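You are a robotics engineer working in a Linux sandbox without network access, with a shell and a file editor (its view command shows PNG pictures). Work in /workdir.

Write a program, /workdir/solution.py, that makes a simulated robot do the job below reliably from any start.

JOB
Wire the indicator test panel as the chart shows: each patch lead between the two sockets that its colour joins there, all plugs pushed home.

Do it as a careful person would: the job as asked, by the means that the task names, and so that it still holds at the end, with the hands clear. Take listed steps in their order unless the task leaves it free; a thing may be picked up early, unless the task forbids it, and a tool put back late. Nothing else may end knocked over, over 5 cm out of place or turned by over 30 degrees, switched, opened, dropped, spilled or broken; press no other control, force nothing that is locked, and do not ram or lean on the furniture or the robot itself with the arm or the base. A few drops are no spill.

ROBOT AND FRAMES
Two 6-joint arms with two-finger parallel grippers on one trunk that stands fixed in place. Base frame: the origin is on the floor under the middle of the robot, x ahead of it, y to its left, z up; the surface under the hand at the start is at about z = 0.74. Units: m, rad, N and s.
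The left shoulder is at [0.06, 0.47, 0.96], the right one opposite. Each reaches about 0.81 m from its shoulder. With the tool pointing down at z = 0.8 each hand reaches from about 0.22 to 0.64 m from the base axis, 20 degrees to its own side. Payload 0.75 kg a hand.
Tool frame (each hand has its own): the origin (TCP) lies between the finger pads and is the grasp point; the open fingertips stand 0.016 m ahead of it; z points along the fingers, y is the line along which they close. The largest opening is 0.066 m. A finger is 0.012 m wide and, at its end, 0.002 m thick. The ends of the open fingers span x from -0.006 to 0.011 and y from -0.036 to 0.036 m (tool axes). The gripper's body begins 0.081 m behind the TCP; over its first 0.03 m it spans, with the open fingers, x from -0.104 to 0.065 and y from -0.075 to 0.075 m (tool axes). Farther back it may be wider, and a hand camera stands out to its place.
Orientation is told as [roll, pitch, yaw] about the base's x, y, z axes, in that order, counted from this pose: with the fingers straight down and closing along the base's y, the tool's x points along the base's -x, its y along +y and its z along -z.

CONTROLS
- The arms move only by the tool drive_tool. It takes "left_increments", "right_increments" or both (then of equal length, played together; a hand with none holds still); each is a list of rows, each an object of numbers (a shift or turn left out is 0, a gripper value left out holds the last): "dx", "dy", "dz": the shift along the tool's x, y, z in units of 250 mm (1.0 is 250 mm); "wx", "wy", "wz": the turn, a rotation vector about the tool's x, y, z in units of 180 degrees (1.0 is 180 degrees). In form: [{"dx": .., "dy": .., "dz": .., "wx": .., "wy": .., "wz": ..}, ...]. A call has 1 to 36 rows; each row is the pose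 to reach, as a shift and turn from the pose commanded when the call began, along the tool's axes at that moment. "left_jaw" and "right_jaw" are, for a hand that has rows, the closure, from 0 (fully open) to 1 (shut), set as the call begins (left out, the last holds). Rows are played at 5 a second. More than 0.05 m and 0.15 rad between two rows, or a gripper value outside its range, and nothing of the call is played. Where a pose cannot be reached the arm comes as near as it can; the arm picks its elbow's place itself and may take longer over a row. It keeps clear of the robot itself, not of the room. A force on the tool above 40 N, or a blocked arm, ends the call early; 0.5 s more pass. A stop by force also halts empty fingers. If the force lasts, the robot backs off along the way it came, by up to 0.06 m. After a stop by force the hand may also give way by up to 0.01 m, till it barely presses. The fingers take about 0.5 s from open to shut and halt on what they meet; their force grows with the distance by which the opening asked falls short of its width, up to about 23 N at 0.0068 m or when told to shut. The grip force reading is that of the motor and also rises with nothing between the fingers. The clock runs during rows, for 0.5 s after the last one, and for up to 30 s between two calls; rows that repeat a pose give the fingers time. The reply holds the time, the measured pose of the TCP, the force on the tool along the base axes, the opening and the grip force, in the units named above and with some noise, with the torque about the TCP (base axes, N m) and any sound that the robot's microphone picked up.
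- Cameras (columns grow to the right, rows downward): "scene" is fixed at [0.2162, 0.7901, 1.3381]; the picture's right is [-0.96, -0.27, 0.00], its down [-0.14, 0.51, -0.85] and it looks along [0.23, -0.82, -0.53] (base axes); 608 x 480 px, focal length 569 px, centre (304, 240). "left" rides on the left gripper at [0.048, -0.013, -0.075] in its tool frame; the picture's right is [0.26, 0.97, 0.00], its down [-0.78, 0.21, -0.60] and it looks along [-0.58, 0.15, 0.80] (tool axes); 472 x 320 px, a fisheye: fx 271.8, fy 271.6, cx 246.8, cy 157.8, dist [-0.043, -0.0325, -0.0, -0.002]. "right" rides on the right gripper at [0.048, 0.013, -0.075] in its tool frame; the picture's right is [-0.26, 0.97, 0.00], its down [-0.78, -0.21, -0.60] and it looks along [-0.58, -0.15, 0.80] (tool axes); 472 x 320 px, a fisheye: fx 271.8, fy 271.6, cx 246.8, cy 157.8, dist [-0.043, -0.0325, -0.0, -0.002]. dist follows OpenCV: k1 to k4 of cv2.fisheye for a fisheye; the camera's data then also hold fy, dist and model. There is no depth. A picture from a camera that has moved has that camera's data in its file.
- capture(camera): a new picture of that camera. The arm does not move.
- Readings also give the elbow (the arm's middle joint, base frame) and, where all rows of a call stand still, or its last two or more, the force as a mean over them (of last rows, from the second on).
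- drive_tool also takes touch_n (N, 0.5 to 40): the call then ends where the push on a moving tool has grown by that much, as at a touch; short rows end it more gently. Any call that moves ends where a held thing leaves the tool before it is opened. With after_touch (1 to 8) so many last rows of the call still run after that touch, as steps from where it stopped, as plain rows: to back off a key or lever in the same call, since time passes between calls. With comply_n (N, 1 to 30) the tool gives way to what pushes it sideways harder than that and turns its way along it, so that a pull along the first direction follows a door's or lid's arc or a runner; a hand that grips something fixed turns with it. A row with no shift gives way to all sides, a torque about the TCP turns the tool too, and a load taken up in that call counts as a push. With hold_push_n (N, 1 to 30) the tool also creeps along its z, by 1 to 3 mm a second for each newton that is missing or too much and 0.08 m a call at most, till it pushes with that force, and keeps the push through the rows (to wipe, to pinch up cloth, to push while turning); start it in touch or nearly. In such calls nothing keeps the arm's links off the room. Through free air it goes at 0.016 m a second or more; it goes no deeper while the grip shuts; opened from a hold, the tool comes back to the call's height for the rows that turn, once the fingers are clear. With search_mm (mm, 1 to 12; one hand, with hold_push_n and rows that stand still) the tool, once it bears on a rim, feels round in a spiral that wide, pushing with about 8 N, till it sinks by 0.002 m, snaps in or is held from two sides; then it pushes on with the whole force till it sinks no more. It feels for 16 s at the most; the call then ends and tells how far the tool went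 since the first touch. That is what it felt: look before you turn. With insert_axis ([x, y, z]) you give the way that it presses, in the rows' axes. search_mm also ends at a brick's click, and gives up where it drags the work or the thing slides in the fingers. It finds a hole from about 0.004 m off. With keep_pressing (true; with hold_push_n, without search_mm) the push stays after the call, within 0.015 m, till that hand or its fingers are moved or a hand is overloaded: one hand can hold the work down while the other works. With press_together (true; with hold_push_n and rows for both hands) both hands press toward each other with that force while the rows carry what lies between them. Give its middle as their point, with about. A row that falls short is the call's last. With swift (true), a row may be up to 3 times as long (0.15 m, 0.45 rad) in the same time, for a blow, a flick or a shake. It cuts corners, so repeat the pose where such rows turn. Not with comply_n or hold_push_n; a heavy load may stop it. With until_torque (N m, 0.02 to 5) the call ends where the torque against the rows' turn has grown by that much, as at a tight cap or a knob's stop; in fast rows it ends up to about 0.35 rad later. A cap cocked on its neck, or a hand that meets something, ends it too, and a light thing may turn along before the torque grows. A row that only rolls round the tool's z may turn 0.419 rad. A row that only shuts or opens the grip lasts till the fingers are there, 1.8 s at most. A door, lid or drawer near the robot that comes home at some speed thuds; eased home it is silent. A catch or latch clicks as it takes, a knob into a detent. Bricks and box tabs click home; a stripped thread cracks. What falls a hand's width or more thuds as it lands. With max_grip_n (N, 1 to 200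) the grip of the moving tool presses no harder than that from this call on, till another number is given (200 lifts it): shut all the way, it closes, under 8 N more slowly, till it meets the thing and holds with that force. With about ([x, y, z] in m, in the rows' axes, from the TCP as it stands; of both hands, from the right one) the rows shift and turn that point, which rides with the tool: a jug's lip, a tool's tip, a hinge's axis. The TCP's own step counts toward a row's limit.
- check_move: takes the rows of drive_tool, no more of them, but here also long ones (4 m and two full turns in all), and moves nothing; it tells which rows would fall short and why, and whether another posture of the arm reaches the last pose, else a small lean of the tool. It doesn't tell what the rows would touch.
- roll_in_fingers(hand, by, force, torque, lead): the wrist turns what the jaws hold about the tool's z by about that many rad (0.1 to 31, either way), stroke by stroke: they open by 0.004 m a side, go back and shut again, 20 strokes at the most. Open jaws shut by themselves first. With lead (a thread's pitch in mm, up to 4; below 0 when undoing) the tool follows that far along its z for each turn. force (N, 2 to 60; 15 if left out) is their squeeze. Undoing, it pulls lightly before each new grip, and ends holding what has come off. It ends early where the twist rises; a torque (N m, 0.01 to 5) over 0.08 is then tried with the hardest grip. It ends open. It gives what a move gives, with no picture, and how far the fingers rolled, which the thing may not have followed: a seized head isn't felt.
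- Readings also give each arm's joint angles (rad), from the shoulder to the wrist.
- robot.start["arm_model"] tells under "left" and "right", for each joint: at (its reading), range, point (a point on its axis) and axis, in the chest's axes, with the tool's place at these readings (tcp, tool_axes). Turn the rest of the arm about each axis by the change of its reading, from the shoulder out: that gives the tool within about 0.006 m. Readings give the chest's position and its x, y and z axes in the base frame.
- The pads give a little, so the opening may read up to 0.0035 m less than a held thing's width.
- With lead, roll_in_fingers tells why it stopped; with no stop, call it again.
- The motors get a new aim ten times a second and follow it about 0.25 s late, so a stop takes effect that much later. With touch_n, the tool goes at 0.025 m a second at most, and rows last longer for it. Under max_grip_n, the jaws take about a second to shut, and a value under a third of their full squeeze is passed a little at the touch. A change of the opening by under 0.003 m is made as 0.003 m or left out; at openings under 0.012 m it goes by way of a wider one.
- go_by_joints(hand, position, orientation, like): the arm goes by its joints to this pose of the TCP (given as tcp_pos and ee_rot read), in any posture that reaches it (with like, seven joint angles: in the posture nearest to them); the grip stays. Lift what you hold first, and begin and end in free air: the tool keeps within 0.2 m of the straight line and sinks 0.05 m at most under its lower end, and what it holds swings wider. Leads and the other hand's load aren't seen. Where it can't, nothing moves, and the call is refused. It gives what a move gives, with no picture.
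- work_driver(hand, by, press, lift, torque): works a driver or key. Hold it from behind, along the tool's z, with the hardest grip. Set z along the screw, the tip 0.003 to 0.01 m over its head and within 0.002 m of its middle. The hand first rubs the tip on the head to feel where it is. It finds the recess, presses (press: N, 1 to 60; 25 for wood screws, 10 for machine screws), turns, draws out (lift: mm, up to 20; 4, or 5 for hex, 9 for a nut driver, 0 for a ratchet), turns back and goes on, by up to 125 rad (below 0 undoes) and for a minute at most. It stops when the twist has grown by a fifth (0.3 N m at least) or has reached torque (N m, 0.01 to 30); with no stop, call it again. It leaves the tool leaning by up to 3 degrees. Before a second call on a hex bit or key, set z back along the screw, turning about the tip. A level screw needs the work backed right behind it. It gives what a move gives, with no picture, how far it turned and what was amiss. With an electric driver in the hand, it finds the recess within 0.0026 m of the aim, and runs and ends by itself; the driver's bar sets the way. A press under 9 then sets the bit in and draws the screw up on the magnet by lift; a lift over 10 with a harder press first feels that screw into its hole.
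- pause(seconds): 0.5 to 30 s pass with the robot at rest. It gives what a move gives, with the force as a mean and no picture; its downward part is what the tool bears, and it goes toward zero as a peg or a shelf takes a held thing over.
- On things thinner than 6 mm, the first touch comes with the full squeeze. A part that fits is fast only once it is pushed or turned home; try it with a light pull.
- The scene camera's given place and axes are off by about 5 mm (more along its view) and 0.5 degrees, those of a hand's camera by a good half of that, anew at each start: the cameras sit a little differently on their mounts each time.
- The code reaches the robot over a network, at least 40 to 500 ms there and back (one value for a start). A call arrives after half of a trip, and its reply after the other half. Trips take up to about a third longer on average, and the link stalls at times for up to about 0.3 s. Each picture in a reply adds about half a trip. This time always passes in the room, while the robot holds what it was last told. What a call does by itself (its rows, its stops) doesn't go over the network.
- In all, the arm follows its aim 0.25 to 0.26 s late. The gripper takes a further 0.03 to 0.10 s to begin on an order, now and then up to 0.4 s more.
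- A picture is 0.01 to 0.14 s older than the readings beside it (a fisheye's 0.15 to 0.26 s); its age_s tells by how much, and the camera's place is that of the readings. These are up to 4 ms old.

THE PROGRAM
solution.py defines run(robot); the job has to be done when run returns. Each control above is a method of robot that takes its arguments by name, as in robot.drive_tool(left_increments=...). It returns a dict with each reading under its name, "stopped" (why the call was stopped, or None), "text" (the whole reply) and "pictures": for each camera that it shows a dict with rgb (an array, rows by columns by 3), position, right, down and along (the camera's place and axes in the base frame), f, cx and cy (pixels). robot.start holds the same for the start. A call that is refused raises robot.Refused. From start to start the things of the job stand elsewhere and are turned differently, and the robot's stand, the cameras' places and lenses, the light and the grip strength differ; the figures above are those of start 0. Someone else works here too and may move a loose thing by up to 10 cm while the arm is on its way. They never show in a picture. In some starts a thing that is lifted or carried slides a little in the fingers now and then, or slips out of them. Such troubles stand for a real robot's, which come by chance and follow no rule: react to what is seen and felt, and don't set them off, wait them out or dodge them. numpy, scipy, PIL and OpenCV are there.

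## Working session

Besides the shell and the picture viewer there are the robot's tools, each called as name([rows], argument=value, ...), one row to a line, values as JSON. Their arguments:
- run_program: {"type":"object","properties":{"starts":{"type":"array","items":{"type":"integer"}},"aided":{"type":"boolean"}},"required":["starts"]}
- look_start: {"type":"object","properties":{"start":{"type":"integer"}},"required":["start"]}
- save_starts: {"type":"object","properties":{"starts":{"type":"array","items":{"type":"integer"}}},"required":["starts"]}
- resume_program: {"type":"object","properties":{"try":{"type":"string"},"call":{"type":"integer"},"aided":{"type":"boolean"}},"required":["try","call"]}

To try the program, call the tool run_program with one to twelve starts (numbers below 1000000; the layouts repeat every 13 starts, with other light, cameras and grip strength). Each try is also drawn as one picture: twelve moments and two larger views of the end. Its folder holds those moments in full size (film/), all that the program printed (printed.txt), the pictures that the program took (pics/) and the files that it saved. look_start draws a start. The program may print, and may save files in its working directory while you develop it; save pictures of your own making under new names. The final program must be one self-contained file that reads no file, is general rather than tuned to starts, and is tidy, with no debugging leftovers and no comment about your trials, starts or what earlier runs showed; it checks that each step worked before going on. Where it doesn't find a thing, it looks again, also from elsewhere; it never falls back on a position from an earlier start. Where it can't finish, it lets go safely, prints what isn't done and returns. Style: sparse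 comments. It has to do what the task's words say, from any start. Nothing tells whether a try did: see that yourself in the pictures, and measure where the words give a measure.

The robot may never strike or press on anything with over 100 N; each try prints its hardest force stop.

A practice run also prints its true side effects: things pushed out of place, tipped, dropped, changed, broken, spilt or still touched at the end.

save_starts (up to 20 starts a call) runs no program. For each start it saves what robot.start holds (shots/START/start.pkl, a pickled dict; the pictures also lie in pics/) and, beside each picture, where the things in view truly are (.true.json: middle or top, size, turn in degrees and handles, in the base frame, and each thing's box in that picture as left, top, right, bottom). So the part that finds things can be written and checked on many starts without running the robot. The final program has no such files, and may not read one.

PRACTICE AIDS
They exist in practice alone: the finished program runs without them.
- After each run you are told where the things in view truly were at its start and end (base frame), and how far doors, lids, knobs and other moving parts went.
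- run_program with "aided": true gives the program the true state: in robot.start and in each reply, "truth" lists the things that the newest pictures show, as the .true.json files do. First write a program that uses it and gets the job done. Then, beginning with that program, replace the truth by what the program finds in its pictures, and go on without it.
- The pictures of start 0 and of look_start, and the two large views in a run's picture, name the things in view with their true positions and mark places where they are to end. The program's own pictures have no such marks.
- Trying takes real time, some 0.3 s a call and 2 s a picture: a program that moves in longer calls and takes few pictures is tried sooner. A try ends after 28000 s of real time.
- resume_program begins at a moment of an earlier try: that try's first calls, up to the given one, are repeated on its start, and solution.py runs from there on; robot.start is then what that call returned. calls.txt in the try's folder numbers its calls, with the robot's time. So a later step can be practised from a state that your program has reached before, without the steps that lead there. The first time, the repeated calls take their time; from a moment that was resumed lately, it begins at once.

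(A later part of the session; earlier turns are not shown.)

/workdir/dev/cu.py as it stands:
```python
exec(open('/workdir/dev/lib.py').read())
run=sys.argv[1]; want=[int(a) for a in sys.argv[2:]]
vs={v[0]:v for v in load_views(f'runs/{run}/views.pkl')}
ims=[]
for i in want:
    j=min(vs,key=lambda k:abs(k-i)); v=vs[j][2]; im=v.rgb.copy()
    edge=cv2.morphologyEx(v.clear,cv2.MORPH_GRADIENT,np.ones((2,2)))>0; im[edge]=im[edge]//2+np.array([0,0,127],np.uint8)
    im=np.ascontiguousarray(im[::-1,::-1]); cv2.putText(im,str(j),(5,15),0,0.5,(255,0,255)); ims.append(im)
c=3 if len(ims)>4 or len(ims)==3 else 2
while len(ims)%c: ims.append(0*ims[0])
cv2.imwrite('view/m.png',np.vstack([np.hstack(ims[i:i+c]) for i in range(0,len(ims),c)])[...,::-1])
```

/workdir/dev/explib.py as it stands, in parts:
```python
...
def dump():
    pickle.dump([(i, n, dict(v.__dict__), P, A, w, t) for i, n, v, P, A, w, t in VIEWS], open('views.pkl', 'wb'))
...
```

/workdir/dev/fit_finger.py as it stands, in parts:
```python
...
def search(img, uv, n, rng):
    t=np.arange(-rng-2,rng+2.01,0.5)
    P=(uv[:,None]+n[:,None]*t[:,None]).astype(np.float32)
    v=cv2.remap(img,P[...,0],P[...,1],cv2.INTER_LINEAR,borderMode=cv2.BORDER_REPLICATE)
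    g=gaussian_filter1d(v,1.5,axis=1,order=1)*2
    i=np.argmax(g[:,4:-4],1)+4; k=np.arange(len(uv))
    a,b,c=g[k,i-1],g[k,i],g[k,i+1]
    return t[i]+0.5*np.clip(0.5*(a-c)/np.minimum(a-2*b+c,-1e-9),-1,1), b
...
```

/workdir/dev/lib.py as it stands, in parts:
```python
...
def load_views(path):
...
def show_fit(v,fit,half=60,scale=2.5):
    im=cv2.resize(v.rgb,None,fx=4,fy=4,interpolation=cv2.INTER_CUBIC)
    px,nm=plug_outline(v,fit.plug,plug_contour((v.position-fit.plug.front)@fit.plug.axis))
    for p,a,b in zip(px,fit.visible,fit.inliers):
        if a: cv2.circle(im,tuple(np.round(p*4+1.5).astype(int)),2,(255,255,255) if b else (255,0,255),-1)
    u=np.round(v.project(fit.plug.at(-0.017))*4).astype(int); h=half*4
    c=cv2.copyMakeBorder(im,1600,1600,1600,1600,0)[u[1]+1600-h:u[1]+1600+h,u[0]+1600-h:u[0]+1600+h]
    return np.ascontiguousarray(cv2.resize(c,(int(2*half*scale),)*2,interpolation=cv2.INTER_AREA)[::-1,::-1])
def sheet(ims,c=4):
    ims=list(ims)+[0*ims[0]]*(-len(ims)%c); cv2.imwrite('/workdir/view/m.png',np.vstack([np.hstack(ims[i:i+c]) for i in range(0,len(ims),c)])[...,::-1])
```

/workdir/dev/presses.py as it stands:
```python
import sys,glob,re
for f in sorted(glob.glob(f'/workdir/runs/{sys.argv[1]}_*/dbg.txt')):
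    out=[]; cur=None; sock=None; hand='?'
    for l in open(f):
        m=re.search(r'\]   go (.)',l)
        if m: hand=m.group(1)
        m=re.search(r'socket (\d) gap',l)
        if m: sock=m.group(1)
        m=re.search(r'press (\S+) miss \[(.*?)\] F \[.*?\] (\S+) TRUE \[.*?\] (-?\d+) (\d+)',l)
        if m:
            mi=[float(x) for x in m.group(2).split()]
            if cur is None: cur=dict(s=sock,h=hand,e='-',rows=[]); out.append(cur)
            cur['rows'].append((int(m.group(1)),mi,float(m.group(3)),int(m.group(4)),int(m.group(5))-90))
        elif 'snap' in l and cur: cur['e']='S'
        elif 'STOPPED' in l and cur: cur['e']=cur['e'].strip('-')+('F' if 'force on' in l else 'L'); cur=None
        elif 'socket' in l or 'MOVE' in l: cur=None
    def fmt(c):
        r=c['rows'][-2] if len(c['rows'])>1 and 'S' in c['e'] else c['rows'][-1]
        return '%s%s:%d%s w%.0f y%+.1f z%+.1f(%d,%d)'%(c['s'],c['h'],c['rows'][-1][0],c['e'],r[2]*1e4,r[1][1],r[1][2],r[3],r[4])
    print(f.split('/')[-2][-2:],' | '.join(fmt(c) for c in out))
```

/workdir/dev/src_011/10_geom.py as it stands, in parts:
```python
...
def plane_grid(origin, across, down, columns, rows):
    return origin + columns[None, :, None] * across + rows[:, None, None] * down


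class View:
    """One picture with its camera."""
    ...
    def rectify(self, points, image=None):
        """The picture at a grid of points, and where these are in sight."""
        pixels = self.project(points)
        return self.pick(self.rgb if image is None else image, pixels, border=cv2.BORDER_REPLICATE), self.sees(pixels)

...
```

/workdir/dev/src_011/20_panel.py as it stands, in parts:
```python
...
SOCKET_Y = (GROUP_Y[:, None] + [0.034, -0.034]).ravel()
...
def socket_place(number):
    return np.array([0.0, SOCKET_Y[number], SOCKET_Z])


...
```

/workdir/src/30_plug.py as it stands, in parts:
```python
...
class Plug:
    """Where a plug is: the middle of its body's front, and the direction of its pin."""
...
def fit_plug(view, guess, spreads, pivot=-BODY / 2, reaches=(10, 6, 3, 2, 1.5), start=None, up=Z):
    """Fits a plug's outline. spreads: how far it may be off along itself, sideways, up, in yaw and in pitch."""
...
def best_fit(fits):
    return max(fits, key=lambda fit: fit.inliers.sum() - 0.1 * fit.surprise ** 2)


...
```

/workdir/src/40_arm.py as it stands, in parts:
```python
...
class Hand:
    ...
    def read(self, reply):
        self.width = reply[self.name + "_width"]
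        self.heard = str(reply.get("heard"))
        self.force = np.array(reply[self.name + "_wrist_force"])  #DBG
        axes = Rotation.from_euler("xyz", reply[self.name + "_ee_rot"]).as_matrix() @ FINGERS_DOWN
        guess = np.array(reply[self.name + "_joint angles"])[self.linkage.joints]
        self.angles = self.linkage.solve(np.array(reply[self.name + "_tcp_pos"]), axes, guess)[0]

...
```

View /workdir/view/m.png

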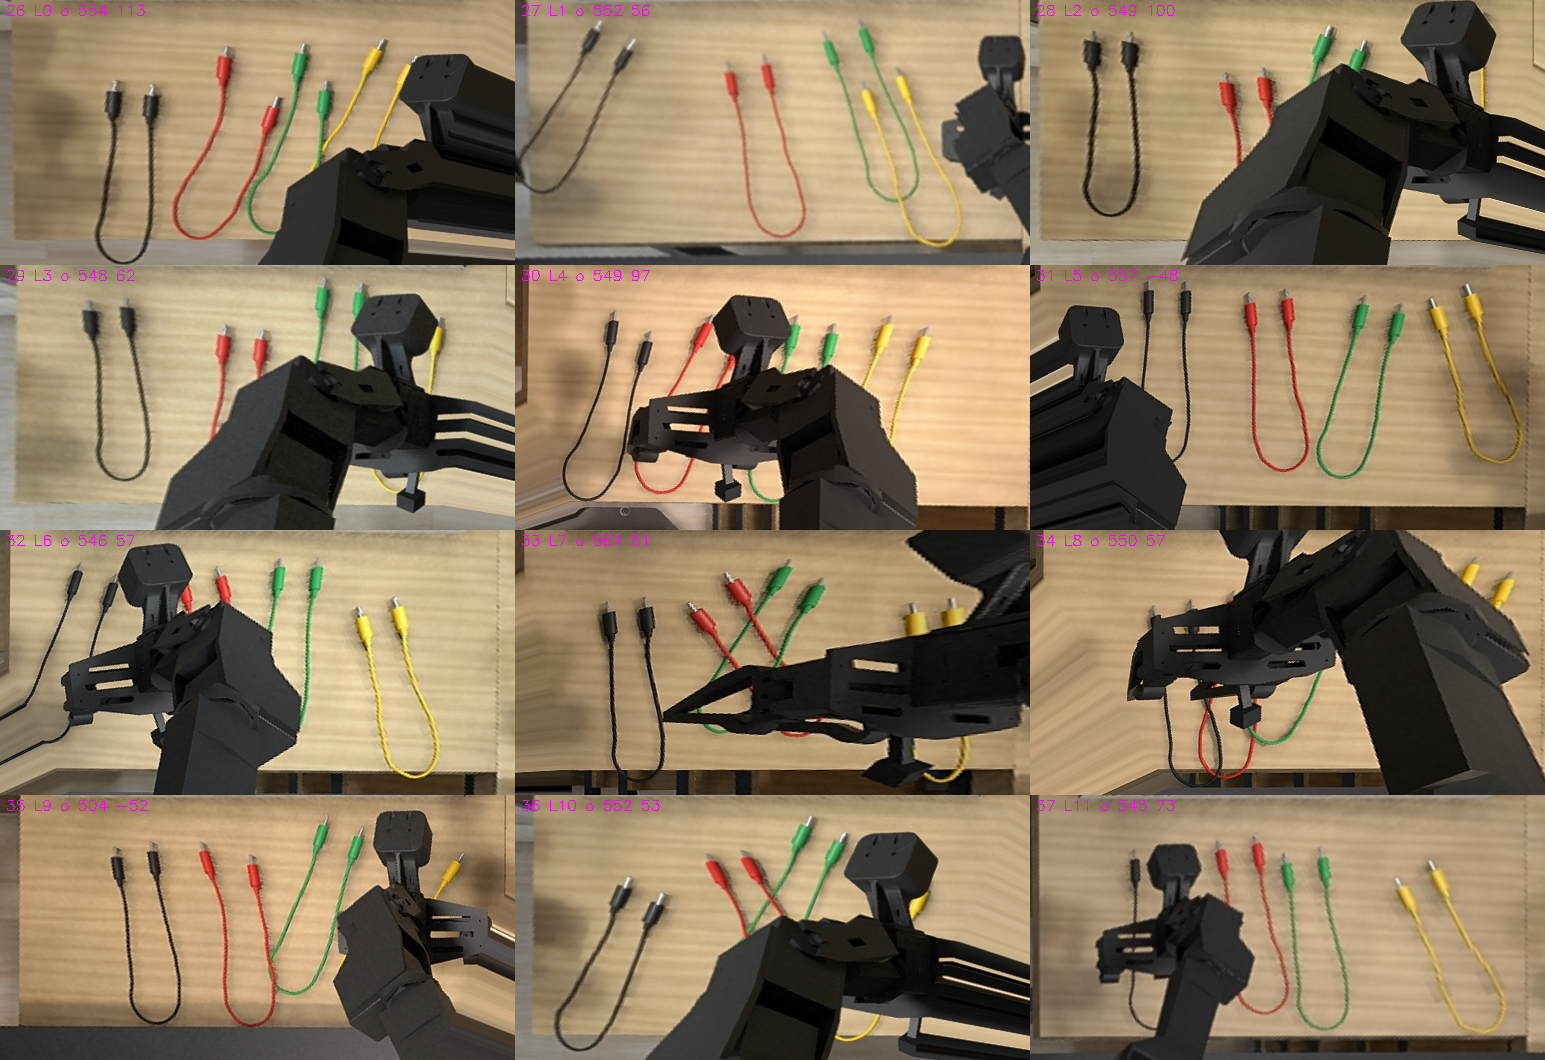

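View /workdir/view/c37.png

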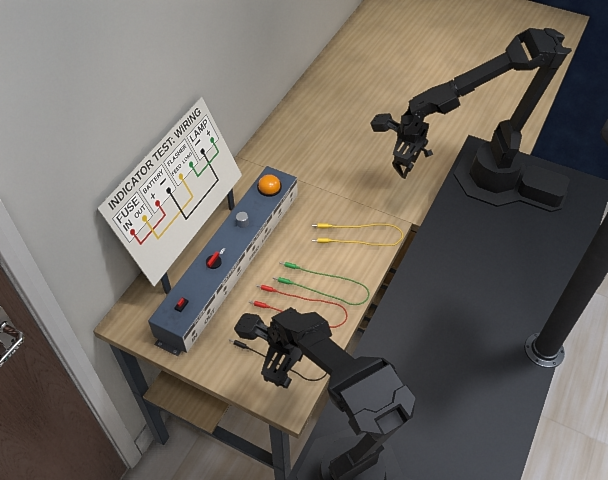

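```bash
cd /workdir; cat > dev/v2.py <<'E'
exec(open('/workdir/dev/lib.py').read())
ims=[]
for run,(y0,y1) in (('013_start27',(-0.05,-0.3)),('013_start33',(0.15,-0.1)),('013_start34',(0.22,-0.03)),('013_start36',(0.15,-0.1))):
    vs=[v for v in load_views(f'runs/{run}/views.pkl') if 14<v[0]<40]
    g=plane_grid(0.003*Z,-Y,-X,np.arange(-y0,-y1,0.00065)[:384],np.arange(0.03,0.33,0.00065))
    rs=[v[2].rectify(g) for v in vs]
    d=np.array([np.where(s,np.linalg.norm(g-v[2].position,axis=2),9) for v,(r,s) in zip(vs,rs)])
    im=np.take_along_axis(np.array([r for r,s in rs]),d.argmin(0)[None,...,None],0)[0]*(d.min(0)<9)[...,None]
    ims.append(np.ascontiguousarray(im.astype(np.uint8)))
sheet(ims,4)
E
python3 dev/v2.py; for s in 27 28 29 32 33 35 36; do echo == $s; grep -E "MOVE|MISHAP" runs/013_start$s/dbg.txt | sed -E 's/tilt.*//; s/ +/ /g; s/\[[0-9]+\] //; s/MOVE (.)[a-z]+ (.)[a-z]+ \[ ?(-?[0-9]+)\.[0-9]? ?(-?[0-9]+)\.[0-9]? ?\] > /\1:\2(\3,\4)>/; s/>([0-9]) .*/>\1/; s/None \[ ?(-?[0-9]+)\. ?(-?[0-9]+)\. ?\]/(\1,\2)/; s/MISHAP.*(force|held thing|isn.t where|didn.t close|slipped|sit well|didn.t go|blocked).*/!\1/' | tr '\n' ' '; echo; done
```

```text
== 27
l:b(-79,205)>(-160,-45)  l:b(-63,241)>3 l:r(-116,55)>0 l:r(-106,9)>2 r:y(-144,-135)>(-160,-5)  r:g(-58,-132)>7 l:b(-170,127)>(-160,270)  r:g(-74,-83)>5 r:y(-123,-184)>4 !force l:y(-143,29)>1 l:b(-194,219)>(-145,-95)  r:b(-143,-83)>6 
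== 28
l:b(-79,206)>(-190,-35)  l:b(-87,250)>3 r:b(-183,-42)>6 l:r(-134,71)>0 !held thing r:y(-50,-227)>(-190,-150)  l:y(-185,-144)>(-85,-15)  l:r(-131,72)>0 !force l:r(-137,0)>2 r:g(-87,-106)>7 !held thing r:y(-63,-273)>(-175,-50)  l:y(-125,-38)>1 l:g(-62,-44)>5 l:y(-158,-58)>4 !force 
== 29
l:b(-77,178)>(-160,-35)  l:r(-114,44)>0 l:b(-86,226)>3 l:r(-116,-13)>2 r:y(-93,-200)>(-160,40)  r:b(-149,-42)>6 r:y(-105,-247)>4 r:g(-53,-143)>7 r:g(-41,-90)>5 r:b(-20,-106)>6 !isn't where l:y(-165,54)>1 
== 32
r:y(-136,-148)>(-160,-50)  r:g(-67,-80)>7 r:g(-29,-18)>5 l:b(-93,206)>(-205,-10)  l:b(-86,250)>3 !held thing r:b(-195,-16)>6 !held thing l:r(-111,84)>0 l:r(-18,-2)>2 !force l:y(-93,-65)>(-160,30)  r:y(-118,-199)>4 !force l:y(-145,33)>1 !held thing 
== 33
l:b(-125,180)>(-160,-55)  l:b(-134,228)>3 r:g(-95,-47)>7 l:r(-126,103)>0 r:b(-130,-123)>6 r:y(-134,-190)>(-130,-80)  l:r(-56,33)>2 !force l:r(-82,-2)>2 l:y(-73,-32)>(-175,-0)  r:y(-124,-244)>4 !force l:g(-100,122)>5 !force l:y(-206,-10)>1 
== 35
l:r(-92,72)>0 l:b(-93,147)>(-115,-30)  l:b(-100,199)>3 l:r(-88,-27)>2 r:y(-76,-228)>(-130,50)  r:b(-108,-28)>6 !force r:y(-110,-265)>4 r:g(-71,-137)>7 r:g(-38,-86)>5 l:y(-124,47)>1 r:b(-327,-131)>3 !isn't where r:b(-326,-324)>3 !didn't close r:b(-10,-184)>3 !isn't where r:b(-326,-46)>3 !isn't where 
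== 36
r:g(-78,-90)>7 !held thing l:b(-164,163)>(-190,-30)  l:b(-142,208)>3 l:y(-126,-160)>(-175,65)  l:g(-43,-9)>5 l:r(-115,68)>0 !force l:r(-147,244)>0 l:r(-24,15)>2 !didn't close l:r(-25,14)>2 !held thing l:r(-25,11)>2 !force l:r(-26,11)>2 l:b(-229,58)>(-160,270)  r:y(-42,-256)>4 !held thing l:y(-71,11)>(-145,120)  l:y(-145,123)>1 l:b(-181,249)>(-160,-45)  r:b(-159,-43)>6 
```

View /workdir/view/m.png

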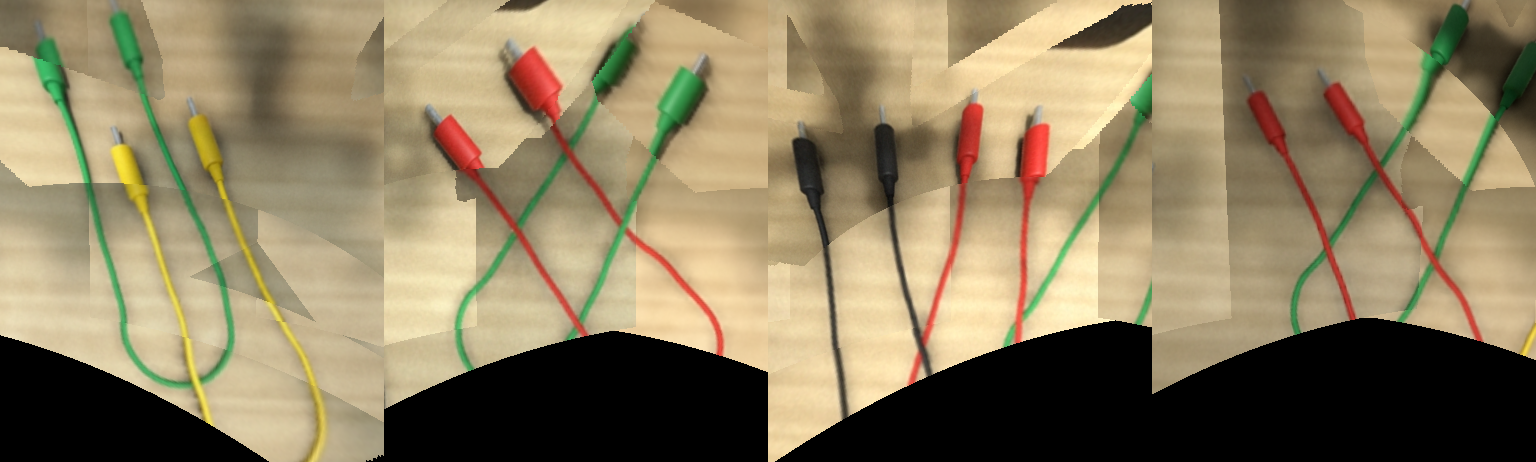

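```bash
cd /workdir; python3 dev/presses.py 013 | cut -c1-420; sed -n '/^\[933\]/,/^\[975\]/p' runs/013_start30/dbg.txt | grep -v TEXT | cut -c1-170
```

```text
26 7r:23L w105 y+0.3 z-1.4(0,-2) | 7r:17S w67 y-0.9 z+0.8(-1,0) | 2l:20S w76 y+0.6 z+0.4(1,0) | 0l:11S w73 y+0.4 z+1.1(0,2) | 3l:23F w76 y+0.5 z-0.1(0,-1) | 6r:20S w73 y-1.0 z+0.7(-1,1) | 6r:20- w76 y-0.1 z-0.5(0,-1) | 4r:23F w76 y-0.3 z+0.3(-1,-1) | 4l:23S w78 y+0.5 z+1.1(1,-1) | 5r:26F w76 y-0.6 z+0.4(-1,-1) | 5r:26F w78 y-0.2 z+1.3(0,1) | 1l:20S w76 y+1.0 z+0.0(1,-1) | 1l:23F w78 y+0.8 z+0.6(1,0) | 5r:26F w76 y-0.
27 3l:20S w59 y+1.6 z-0.4(1,1) | 0l:17S w76 y+0.5 z-0.1(0,0) | 2l:23S w59 y+0.8 z+1.2(0,-1) | 7r:17S w74 y-1.1 z-0.2(-1,0) | 5r:23S w76 y-1.5 z+0.3(-1,0) | 4r:20F w57 y-1.7 z+0.2(-2,-1) | 4l:26S w76 y+0.7 z+0.6(1,0) | 1l:20S w74 y+0.7 z-0.4(1,-1) | 6r:17S w76 y-0.6 z-0.8(-1,-1) | 7r:29F w76 y-1.4 z+0.1(-1,0)
28 3l:23S w60 y+1.1 z-0.4(1,0) | 3l:26F w76 y+0.8 z-0.2(1,0) | 6r:17S w58 y-1.3 z-0.6(-2,0) | 0l:8- w72 y+0.1 z-0.6(0,-1) | 0l:23F w76 y+0.0 z+0.8(0,0) | 2l:14S w76 y+0.7 z+0.8(1,0) | 7r:17S w78 y+0.4 z+1.0(-1,0) | 1l:11S w60 y+0.9 z+0.3(1,0) | 5l:14S w68 y+0.7 z+1.9(1,0) | 4l:14S w58 y+1.0 z-0.5(1,0) | 4l:17F w76 y+0.0 z+0.0(0,0)
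29 0l:11S w78 y+0.2 z+0.2(1,1) | 3l:20S w84 y+0.7 z+0.3(1,1) | 2l:11S w76 y+0.5 z+1.1(1,0) | 6r:14S w67 y-1.1 z-0.3(-1,0) | 6r:14- w76 y-0.3 z+0.2(-1,0) | 4r:20S w78 y-0.5 z+0.1(-1,0) | 7r:17S w76 y-0.0 z-0.5(0,-1) | 5r:14- w76 y-0.1 z-1.6(0,-1) | 1l:23S w67 y-0.3 z-0.7(0,-1) | 5r:29- w81 y-0.5 z+0.5(-1,0)
30 3l:11S w59 y+0.6 z+0.2(1,0) | 7r:14S w73 y-0.9 z+0.4(-1,0) | 4l:23F w88 y-0.4 z-1.4(0,-1) | 0l:11S w59 y+0.4 z-0.0(1,0) | 1l:29F w69 y+0.6 z+0.3(1,-1) | 1l:20F w76 y+0.7 z+0.6(1,0) | 5l:11L w65 y+0.9 z+1.4(2,0) | 5l:11S w76 y+0.6 z+0.8(1,-1) | 2l:26F w69 y+0.1 z-0.9(1,0) | 2l:29F w73 y+1.2 z+0.2(2,0) | 1l:20F w73 y+0.3 z-0.5(2,1) | 2l:29F w59 y+0.9 z+0.1(2,0) | 4l:20S w73 y+0.8 z+1.2(2,0) | 1l:23F w76 y+0.6 z+0.5(
31 0l:17S w67 y+0.6 z-0.3(1,0) | 2l:20S w76 y+1.3 z-0.1(2,1) | 3r:17S w76 y-1.1 z+1.5(-1,0) | 5r:23S w76 y-0.7 z-0.5(-1,0) | 6r:17S w76 y-1.0 z-0.5(-1,0) | 4r:23S w76 y-0.4 z-0.2(0,-1) | 7r:20S w67 y-0.5 z+0.2(-1,-1)
32 7r:14S w75 y-0.6 z-0.4(-1,0) | 5r:23S w59 y-0.1 z+0.0(0,-2) | 3l:11S w76 y+0.8 z+0.4(1,1) | 3l:23L w102 y+0.4 z+0.5(0,0) | 6r:26L w102 y+0.9 z-1.6(0,-2) | 6r:20S w59 y-0.8 z+0.9(-1,0) | 0l:20S w68 y+1.0 z-1.2(1,0) | 2l:11S w75 y+0.6 z-0.2(1,0) | 2l:29F w76 y+1.1 z+1.1(0,0) | 4r:20F w59 y+0.4 z-0.4(0,-1) | 4l:8F w86 y+1.7 z+0.8(2,1) | 1l:20S w76 y+1.2 z+1.1(1,0) | 4l:29F w83 y+1.5 z+1.0(2,-1) | 6r:20F w74 y-0.3 z+0
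33 3l:23S w79 y+0.0 z-0.8(1,0) | 3l:20- w76 y-0.0 z+0.1(1,1) | 3l:20- w77 y-0.2 z-0.6(1,0) | 7r:8- w59 y-0.4 z+0.7(-1,0) | 7r:29- w76 y-0.3 z+0.9(0,0) | 0l:8- w58 y+0.5 z-0.3(1,0) | 6r:20S w76 y-1.3 z+0.3(-1,1) | 2l:17- w76 y-0.0 z+0.0(1,-1) | 2l:17- w59 y+0.5 z+0.6(1,0) | 4r:17F w59 y-0.5 z-1.3(-1,-1) | 5l:20F w59 y-0.1 z+1.6(2,0) | 5r:17S w76 y-0.7 z-0.3(0,0) | 1l:14S w68 y+0.4 z-0.5(1,0)
34 0l:11S w76 y+1.3 z+1.0(0,1) | 2l:17S w76 y+1.0 z+0.2(0,-1) | 3l:23S w76 y+0.9 z-0.3(0,-1) | 3l:20- w119 y+0.6 z-1.3(0,0) | 7r:17S w67 y-0.8 z-0.1(0,-1) | 4r:17S w74 y-1.4 z+0.8(-1,0) | 4r:17- w65 y-0.8 z+0.1(-1,-1) | 1l:29F w76 y+2.0 z+0.3(2,0) | 1l:26F w67 y+1.8 z-0.4(1,-1) | 5l:20S w79 y+0.5 z+2.0(-1,0) | 5l:23F w79 y+1.5 z+0.9(1,0)
35 0l:11S w58 y+0.5 z+2.3(0,1) | 3r:29F w78 y-2.4 z+1.1(-1,-1) | 2l:14S w58 y+0.9 z+1.6(1,1) | 6r:29F w78 y-1.3 z+1.1(0,-1) | 6r:8- w58 y-1.7 z+1.8(-1,0) | 6r:29F w75 y-1.5 z+1.7(0,0) | 4r:17S w75 y-2.0 z-0.4(-2,0) | 7r:17S w78 y-0.5 z-1.3(0,-1) | 5r:11S w61 y-1.2 z-0.1(-1,0) | 1l:23S w70 y-0.2 z+0.6(-1,-1) | 3r:23S w75 y-1.6 z+1.4(-1,0) | 5r:29F w78 y-1.4 z+1.4(0,0)
36 7r:17- w75 y-0.8 z-0.1(-1,-1) | 3l:26S w68 y+2.4 z+0.1(2,0) | 5l:20S w75 y+1.3 z+1.8(1,0) | 0l:8- w75 y+0.5 z+0.4(2,-1) | 2l:20S w75 y+1.7 z+0.8(2,1) | 4l:23S w75 y+1.2 z+1.4(0,-1) | 1l:17- w75 y+1.1 z+0.5(1,-1) | 1l:17- w75 y+1.5 z+0.1(1,-1) | 6r:14S w75 y-1.1 z+0.1(-1,0) | 3l:20- w78 y+1.5 z+0.8(1,0)
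37 
[933]   socket 2 gap 5.4217 [-0.2  0.4] [0.1 0.7] 0.95 52 TRUE [-14.1 113.9  40. ] 0 90
[934]   go l [-53.2 106.5  49.8] err [ 3.1 -0.1  1.2] [-0.1  0.3  0.2] F [11.6 -7.4 -4. ] w 0.0225
[936]   go l [-48.2 106.5  49.8] err [ 0.1 -0.5  0.8] [-0.2  0.  -0.2] F [10.  -6.  -5.4] w 0.0225
[938]   go l [-45.2 106.5  49.8] err [-0.6  1.4 -0.8] [ 0.4 -0.1 -0.1] F [-10.2   6.7   2. ] w 0.0225
[941]   go l [-41.2 106.5  49.8] err [-3.9  0.7 -1.3] [0.2 0.2 0.2] F [-21.    8.7   3.8] w 0.0059
[942]   press 8 miss [8.5 0.6 0.7] F [-14.9   5.1  -1.2] 0.0059 TRUE [-13.1 113.9  40. ] 1 90
[943]   press 11 miss [8.1 0.  1. ] F [-20.5   5.7  -1. ] 0.0059 TRUE [-13.1 113.9  40. ] 1 91
[944]   press 14 miss [7.1 0.5 0.5] F [-13.4  -0.2  -1.2] 0.0059 TRUE [-12.1 113.9  40. ] 1 90
[945]   press 17 miss [6.8 0.4 0.2] F [-18.3   1.4  -0.8] 0.0059 TRUE [-12.1 113.9  40. ] 1 90
[946]   press 20 miss [6.6 0.7 0.2] F [-19.2  -0.1  -0.6] 0.0061 TRUE [-12.1 113.9  40. ] 1 90
[947]   press 23 miss [6.4 0.5 0. ] F [-30.3   8.8  -2.7] 0.0061 TRUE [-12.1 113.9  40. ] 1 89
[948]   press 26 miss [ 3.6  0.1 -0.9] F [-22.9  -0.5   0. ] 0.0069 TRUE [-11.1 113.9  40. ] 1 90
[949] STOPPED stopped in row 5 (left hand): the force on the tool passed its limit at 40 N (the readings are from after the stop); the commanded pose is now the measured 
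[949] MISHAP the left arm stopped: stopped in row 5 (left hand): the force on the tool passed its limit at 40 N (the readings are from after the stop); the commanded pose
[951]   go l [-70. 106. 120.] err [ 1.7  0.8 -2.7] [-0.1 -0.1 -0.2] F [10.6 -7.4 -4.5] w 0.0218
[953]   go l [-65.8 106.5 109.8] err [ 0.7  2.1 -0.5] [ 0.4 -0.1  0. ] F [-7.9  5.8  1.6] w 0.0359
[955]   go l [-35.8 106.5  79.8] err [-1.8 -0.9 -0.2] [-0.3  0.   0.1] F [-10.8   5.5   2.5] w 0.0359
[956]   socket 2 gap 2.9901 [-0.2  0. ] [-0.1  0.4] 0.91 50 TRUE [-11.1 114.9  40. ] 0 91
[957]   go l [-50.7 106.5  49.8] err [ 2.2 -0.4  1.7] [-0.2 -0.1 -0.3] F [ 3.3 -1.6  4.8] w 0.0218
[959]   go l [-45.7 106.5  49.8] err [-1.  -0.8 -1.6] [ 0.   0.1 -0.1] F [-10.4   7.1   2.8] w 0.0218
[961]   go l [-42.7 106.5  49.8] err [-0.4  0.9 -0.8] [ 0.1 -0.2  0. ] F [-5.6  3.5  2.8] w 0.0218
[964]   go l [-38.7 106.5  49.8] err [-2.6 -0.6 -0.8] [0.3 0.3 0.1] F [-14.6   6.4   3.6] w 0.0069
[965]   press 8 miss [4.  1.3 0.2] F [-12.6   4.6  -2.2] 0.0071 TRUE [-11.1 113.9  40. ] 1 90
[966]   press 11 miss [3.8 1.4 0.3] F [-18.8   4.7  -1.4] 0.0073 TRUE [-11.1 113.9  40. ] 1 90
[967]   press 14 miss [3.6 1.3 0.5] F [-20.5   4.   -1.9] 0.0073 TRUE [-11.1 113.9  40. ] 1 91
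[968]   press 17 miss [3.2 1.1 0.5] F [-17.8   1.3   0.5] 0.0073 TRUE [-11.1 113.9  40. ] 1 90
[969]   press 20 miss [3.2 1.1 0.4] F [-19.   -0.2  -0.3] 0.0073 TRUE [-11.1 113.9  40. ] 1 90
[970]   press 23 miss [3.1 1.2 0.3] F [-26.7   5.9  -1.8] 0.0073 TRUE [-11.1 113.9  40. ] 2 90
[971]   press 26 miss [3.  1.2 0.2] F [-33.9   8.6  -3.7] 0.0073 TRUE [-11.1 113.9  40. ] 2 90
[972]   press 29 miss [2.8 1.2 0.2] F [-33.7   6.   -2.1] 0.0073 TRUE [-11.1 113.9  40. ] 2 90
[973] STOPPED stopped in row 5 (left hand): the force on the tool passed its limit at 40 N (the readings are from after the stop); the commanded pose is now the measured 
[975]   go l [-70. 105. 120.] err [ 1.3 -0.3 -0.3] [-0.2 -0.4  0.1] F [10.9 -5.8 -3.1] w 0.0225
```

```bash
cd /workdir; python3 dev/cu.py 013_start30 497 505 543 956 1204 1179
```

```text
(no output)
```

View /workdir/view/m.png

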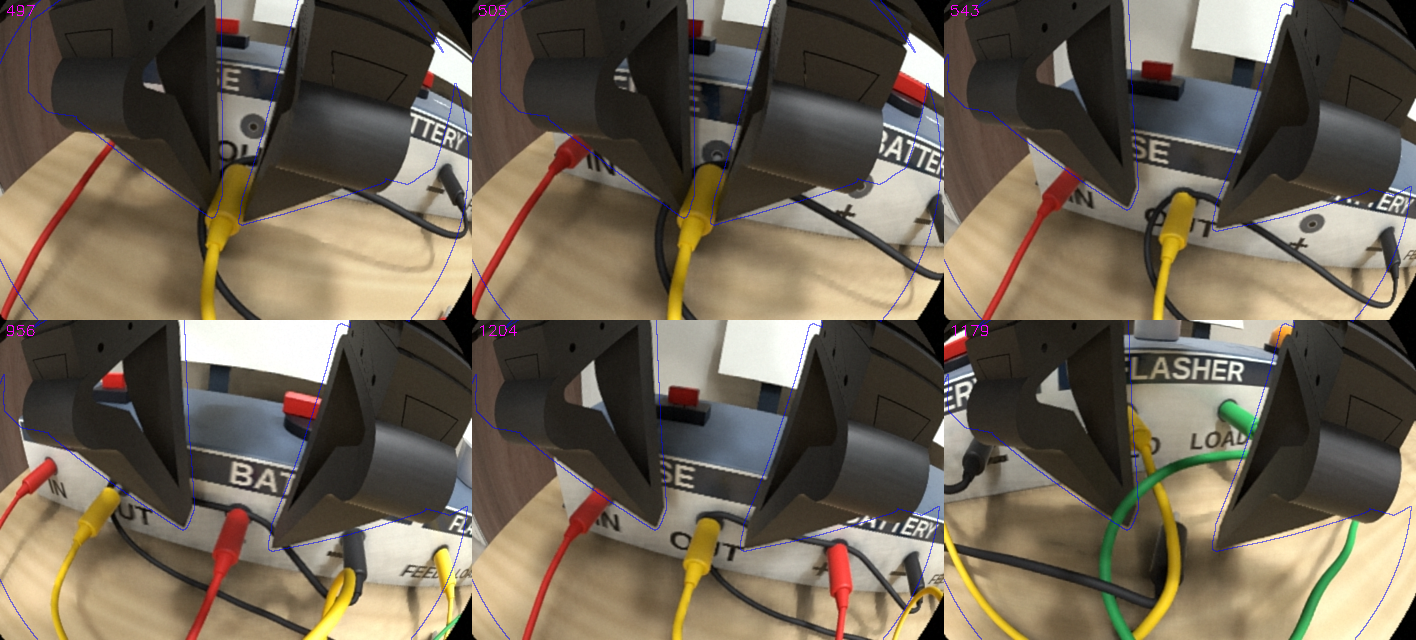

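```bash
cd /workdir; cat > dev/sock.py <<'E'
exec(open('/workdir/dev/lib.py').read())
import re
out=[]
for f in sorted(glob.glob('runs/013_*/dbg.txt')):
    run=f.split('/')[1]; want={}
    for l in open(f):
        m=re.match(r'\[(\d+)\]   socket (\d) gap (\S+).*TRUE \[(.*?)\]',l)
        if m: want[int(m.group(1))]=(int(m.group(2)),[float(x) for x in m.group(4).split()])
    if not want: continue
    for v in load_views(f'runs/{run}/views.pkl'):
        if v[0] in want: out.append((run[-2:],v[0],dict(v[2].__dict__),*want[v[0]]))
pickle.dump(out,open('dev/sock.pkl','wb')); print(len(out))
E
python3 dev/sock.py; cat > dev/v3.py <<'E'
exec(open('/workdir/dev/lib.py').read())
D=pickle.load(open('dev/sock.pkl','rb')); COL=['red','yellow','red','black','yellow','green','black','green']
ims=[]; seen=set()
for run,i,vd,s,t in D:
    if COL[s]!='black' or abs(t[1]-SOCKET_Y[s]*1000)>15 or t[2]<35: continue
    v=View.__new__(View); v.__dict__.update(vd)
    guess = Plug('black', socket_place(s) - 0.003 * X, X)
    fit = best_fit([fit_plug(v, guess, (0.005, 0.0004, 0.0004, 0.02, 0.02), 0.0, (5, 3, 2, 1.5), [ahead, 0, 0, 0, 0, 0]) for ahead in (0.003, -0.001, -0.006)])
    if fit.share<0.68 and (run,s) not in seen:
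        seen.add((run,s)); v.rgb=np.clip(v.rgb*1.6,0,255).astype(np.uint8); im=show_fit(v,fit,50,2.5); cv2.putText(im,'%s %d g%.1f %.2f t%.0f'%(run,i,-fit.plug.front[0]*1000,fit.share,t[0]),(3,12),0,0.45,(255,0,255)); ims.append(im)
print(len(ims)); sheet(ims[:12],6)
E
python3 dev/v3.py
```

```text
344
20
```

View /workdir/view/m.png

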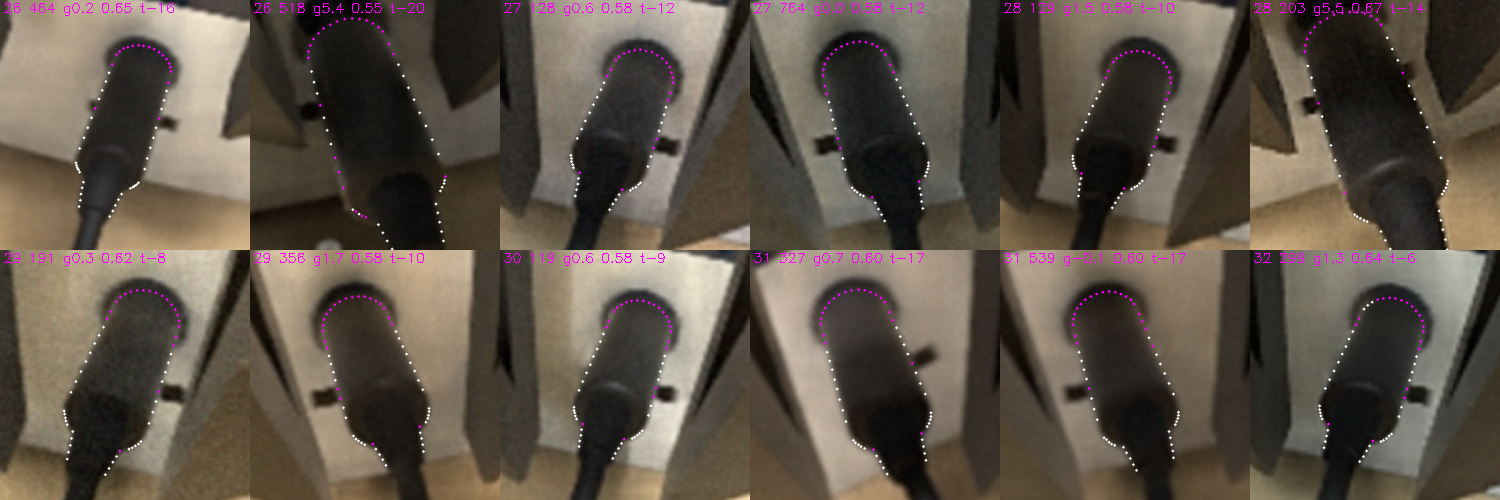

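```bash
cd /workdir; cat > dev/snaps.py <<'E'
import sys,glob,re
for f in sorted(glob.glob(f'/workdir/runs/{sys.argv[1]}_*/dbg.txt')):
    ev={}; sock=None; last=''
    for l in open(f):
        m=re.search(r'MOVE .*> (\d)',l)
        if m: sock=m.group(1)
        m=re.search(r'socket (\d) gap (\S+) \[.*\] \[.*?\] (\S+) \d+ TRUE',l)
        if m:
            sock=m.group(1)
            if float(m.group(3))>0.5: ev.setdefault(sock,[]).append('%.1f'%float(m.group(2)))
        if 'TEXT' in l and 'heard' in l: ev.setdefault(sock,[]).append(re.search(r'heard\W+(\w+)',l).group(1).upper()[:5]+('f' if last=='feed' else ''))
        m=re.match(r'\[\d+\] +(feed|press|socket|held|lying)',l)
        if m: last=m.group(1) if m.group(1)!='held' else 'feed'
    print(f.split('/')[-2][-2:],' | '.join(s+': '+' '.join(v[:7]) for s,v in sorted(ev.items())))
E
python3 dev/snaps.py 013; grep -h TEXT runs/013_*/dbg.txt | sed -E 's/^\[[0-9]+\] //; s/[0-9.]+/N/g' | cut -c1-200 | sort | uniq -c | sort -rn | head
```

```text
26 0: 4.5 SNAP -0.1 -0.4 | 1: 5.1 SNAP 1.1 0.0 0.3 | 2: 5.0 SNAP -0.1 0.0 | 3: 5.5 SNAP 0.2 0.7 | 4: 5.5 2.9 SNAP 0.5 0.4 | 5: 5.6 3.2 3.3 | 6: 5.4 6.1 SNAP 1.1 -0.4 -0.6 POPf | 7: 5.7 1.8 SNAP 0.1 0.4
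27 0: 8.9 SNAP 0.3 0.5 0.3 | 1: 4.9 SNAP 0.1 0.0 0.1 | 2: 4.4 SNAP -0.2 0.3 0.6 | 3: 6.0 SNAP 0.6 0.2 0.5 0.6 | 4: 6.7 4.5 SNAP 0.5 0.8 1.0 | 5: 5.6 SNAP -0.5 -0.0 -0.1 | 6: 5.4 SNAP 0.0 -0.0 -0.1 0.0 | 7: 4.9 SNAP 0.5 1.0 0.1
28 0: 5.3 SNAP 1.3 -0.2 -0.5 | 1: 5.6 SNAP 0.6 0.7 | 2: 4.8 SNAP 0.0 -0.2 | 3: 6.5 SNAP 1.5 1.2 0.4 | 4: 5.1 SNAP 1.2 -0.2 -0.1 | 5: 4.8 SNAP 0.1 0.2 | 6: 5.5 SNAP -0.2 0.2 0.5 | 7: 5.4 5.2 SNAP 0.6 0.7
29 0: 5.3 SNAP 0.1 0.2 | 1: 5.7 SNAP -0.1 -0.3 | 2: 4.2 SNAP -0.4 0.1 | 3: 5.3 SNAP 0.3 0.4 | 4: 6.0 SNAP -0.6 0.0 | 5: 6.1 0.9 1.2 SNAP -0.1 | 6: 6.0 SNAP 1.7 1.5 0.2 0.5 0.6 | 7: 5.6 SNAP -0.3 -0.0
30 0: 5.3 SNAP -0.6 -0.2 -0.5 -0.4 | 1: 4.7 2.6 SNAP 11.4 3.6 2.9 | 2: 5.4 3.0 3.0 3.1 2.9 | 3: 4.7 SNAP 0.6 0.4 0.4 0.7 0.6 | 4: 4.6 4.5 2.4 SNAP 0.3 0.4 0.1 | 5: THUDf 5.5 1.5 SNAP -0.1 -0.1 -0.2 | 7: 5.1 4.0 SNAP 0.3 0.7 0.8 0.7
31 0: 5.7 SNAP 0.2 | 2: 9.1 SNAP 0.3 | 3: 4.5 5.1 SNAP 0.7 | 4: 6.3 SNAP 0.0 | 5: 6.4 SNAP -0.6 | 6: 8.5 SNAP -0.1 0.2 | 7: 6.0 7.0 SNAP -0.5
32 0: 6.0 SNAP 0.2 -0.1 -0.1 | 1: 5.9 5.4 4.8 SNAP -0.1 0.2 | 2: 5.0 SNAP 1.1 0.3 -0.2 0.3 | 3: 4.9 SNAP 1.3 0.3 0.7 0.9 | 4: 5.7 2.1 SNAP 1.5 0.1 | 5: 5.9 SNAP 0.5 0.9 0.9 | 6: 5.5 1.8 SNAP 0.8 1.4 0.1 | 7: 5.2 SNAP -0.5 -0.2 -0.3
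33 0: 5.0 SNAP 1.0 0.8 | 1: 5.6 SNAP -0.0 -0.4 | 2: 5.1 1.6 SNAP -0.1 0.0 | 3: 5.3 SNAP 1.2 1.0 1.4 0.9 0.8 | 4: 9.3 SNAP -0.5 0.1 | 5: 6.5 3.4 SNAP -0.0 -0.2 | 6: 5.9 SNAP 0.9 0.5 | 7: 4.3 SNAP 1.1 0.1 -0.2
34 0: 4.7 SNAP 0.4 | 1: 6.4 4.0 | 2: 4.6 SNAP 0.1 | 3: 6.4 SNAP 1.7 0.7 | 4: 6.3 SNAP 1.6 0.1 | 5: 5.0 SNAP 1.4 -0.1 | 7: 6.2 SNAP 0.3
35 0: 4.4 SNAP 0.2 0.2 0.3 | 1: 5.6 SNAP -0.6 -0.1 0.1 | 2: 5.0 SNAP -0.3 -0.0 0.8 | 3: 6.2 5.9 3.6 SNAP 0.9 0.8 0.5 | 4: 4.6 SNAP 0.2 0.2 0.1 | 5: 5.7 SNAP 1.0 1.2 -0.2 | 6: 5.7 1.4 SNAP 1.2 0.4 0.7 | 7: 5.2 SNAP -0.2 0.3 0.2
36 0: 4.2 SNAP 0.7 0.7 | 1: 5.5 2.7 SNAP 0.9 0.5 | 2: 5.7 SNAP 0.4 0.3 | 3: 5.7 SNAP 0.6 1.3 0.9 | 4: 6.0 5.9 SNAP 1.4 0.5 | 5: 8.0 SNAP 0.8 0.6 | 6: 5.1 SNAP 0.5 0.4 0.4 | 7: 5.1 1.6 SNAP 0.6 1.0
37 
     82 TEXT ['heard: snap']
      1 TEXT ['heard: thud']
      1 TEXT ['heard: pop']
```

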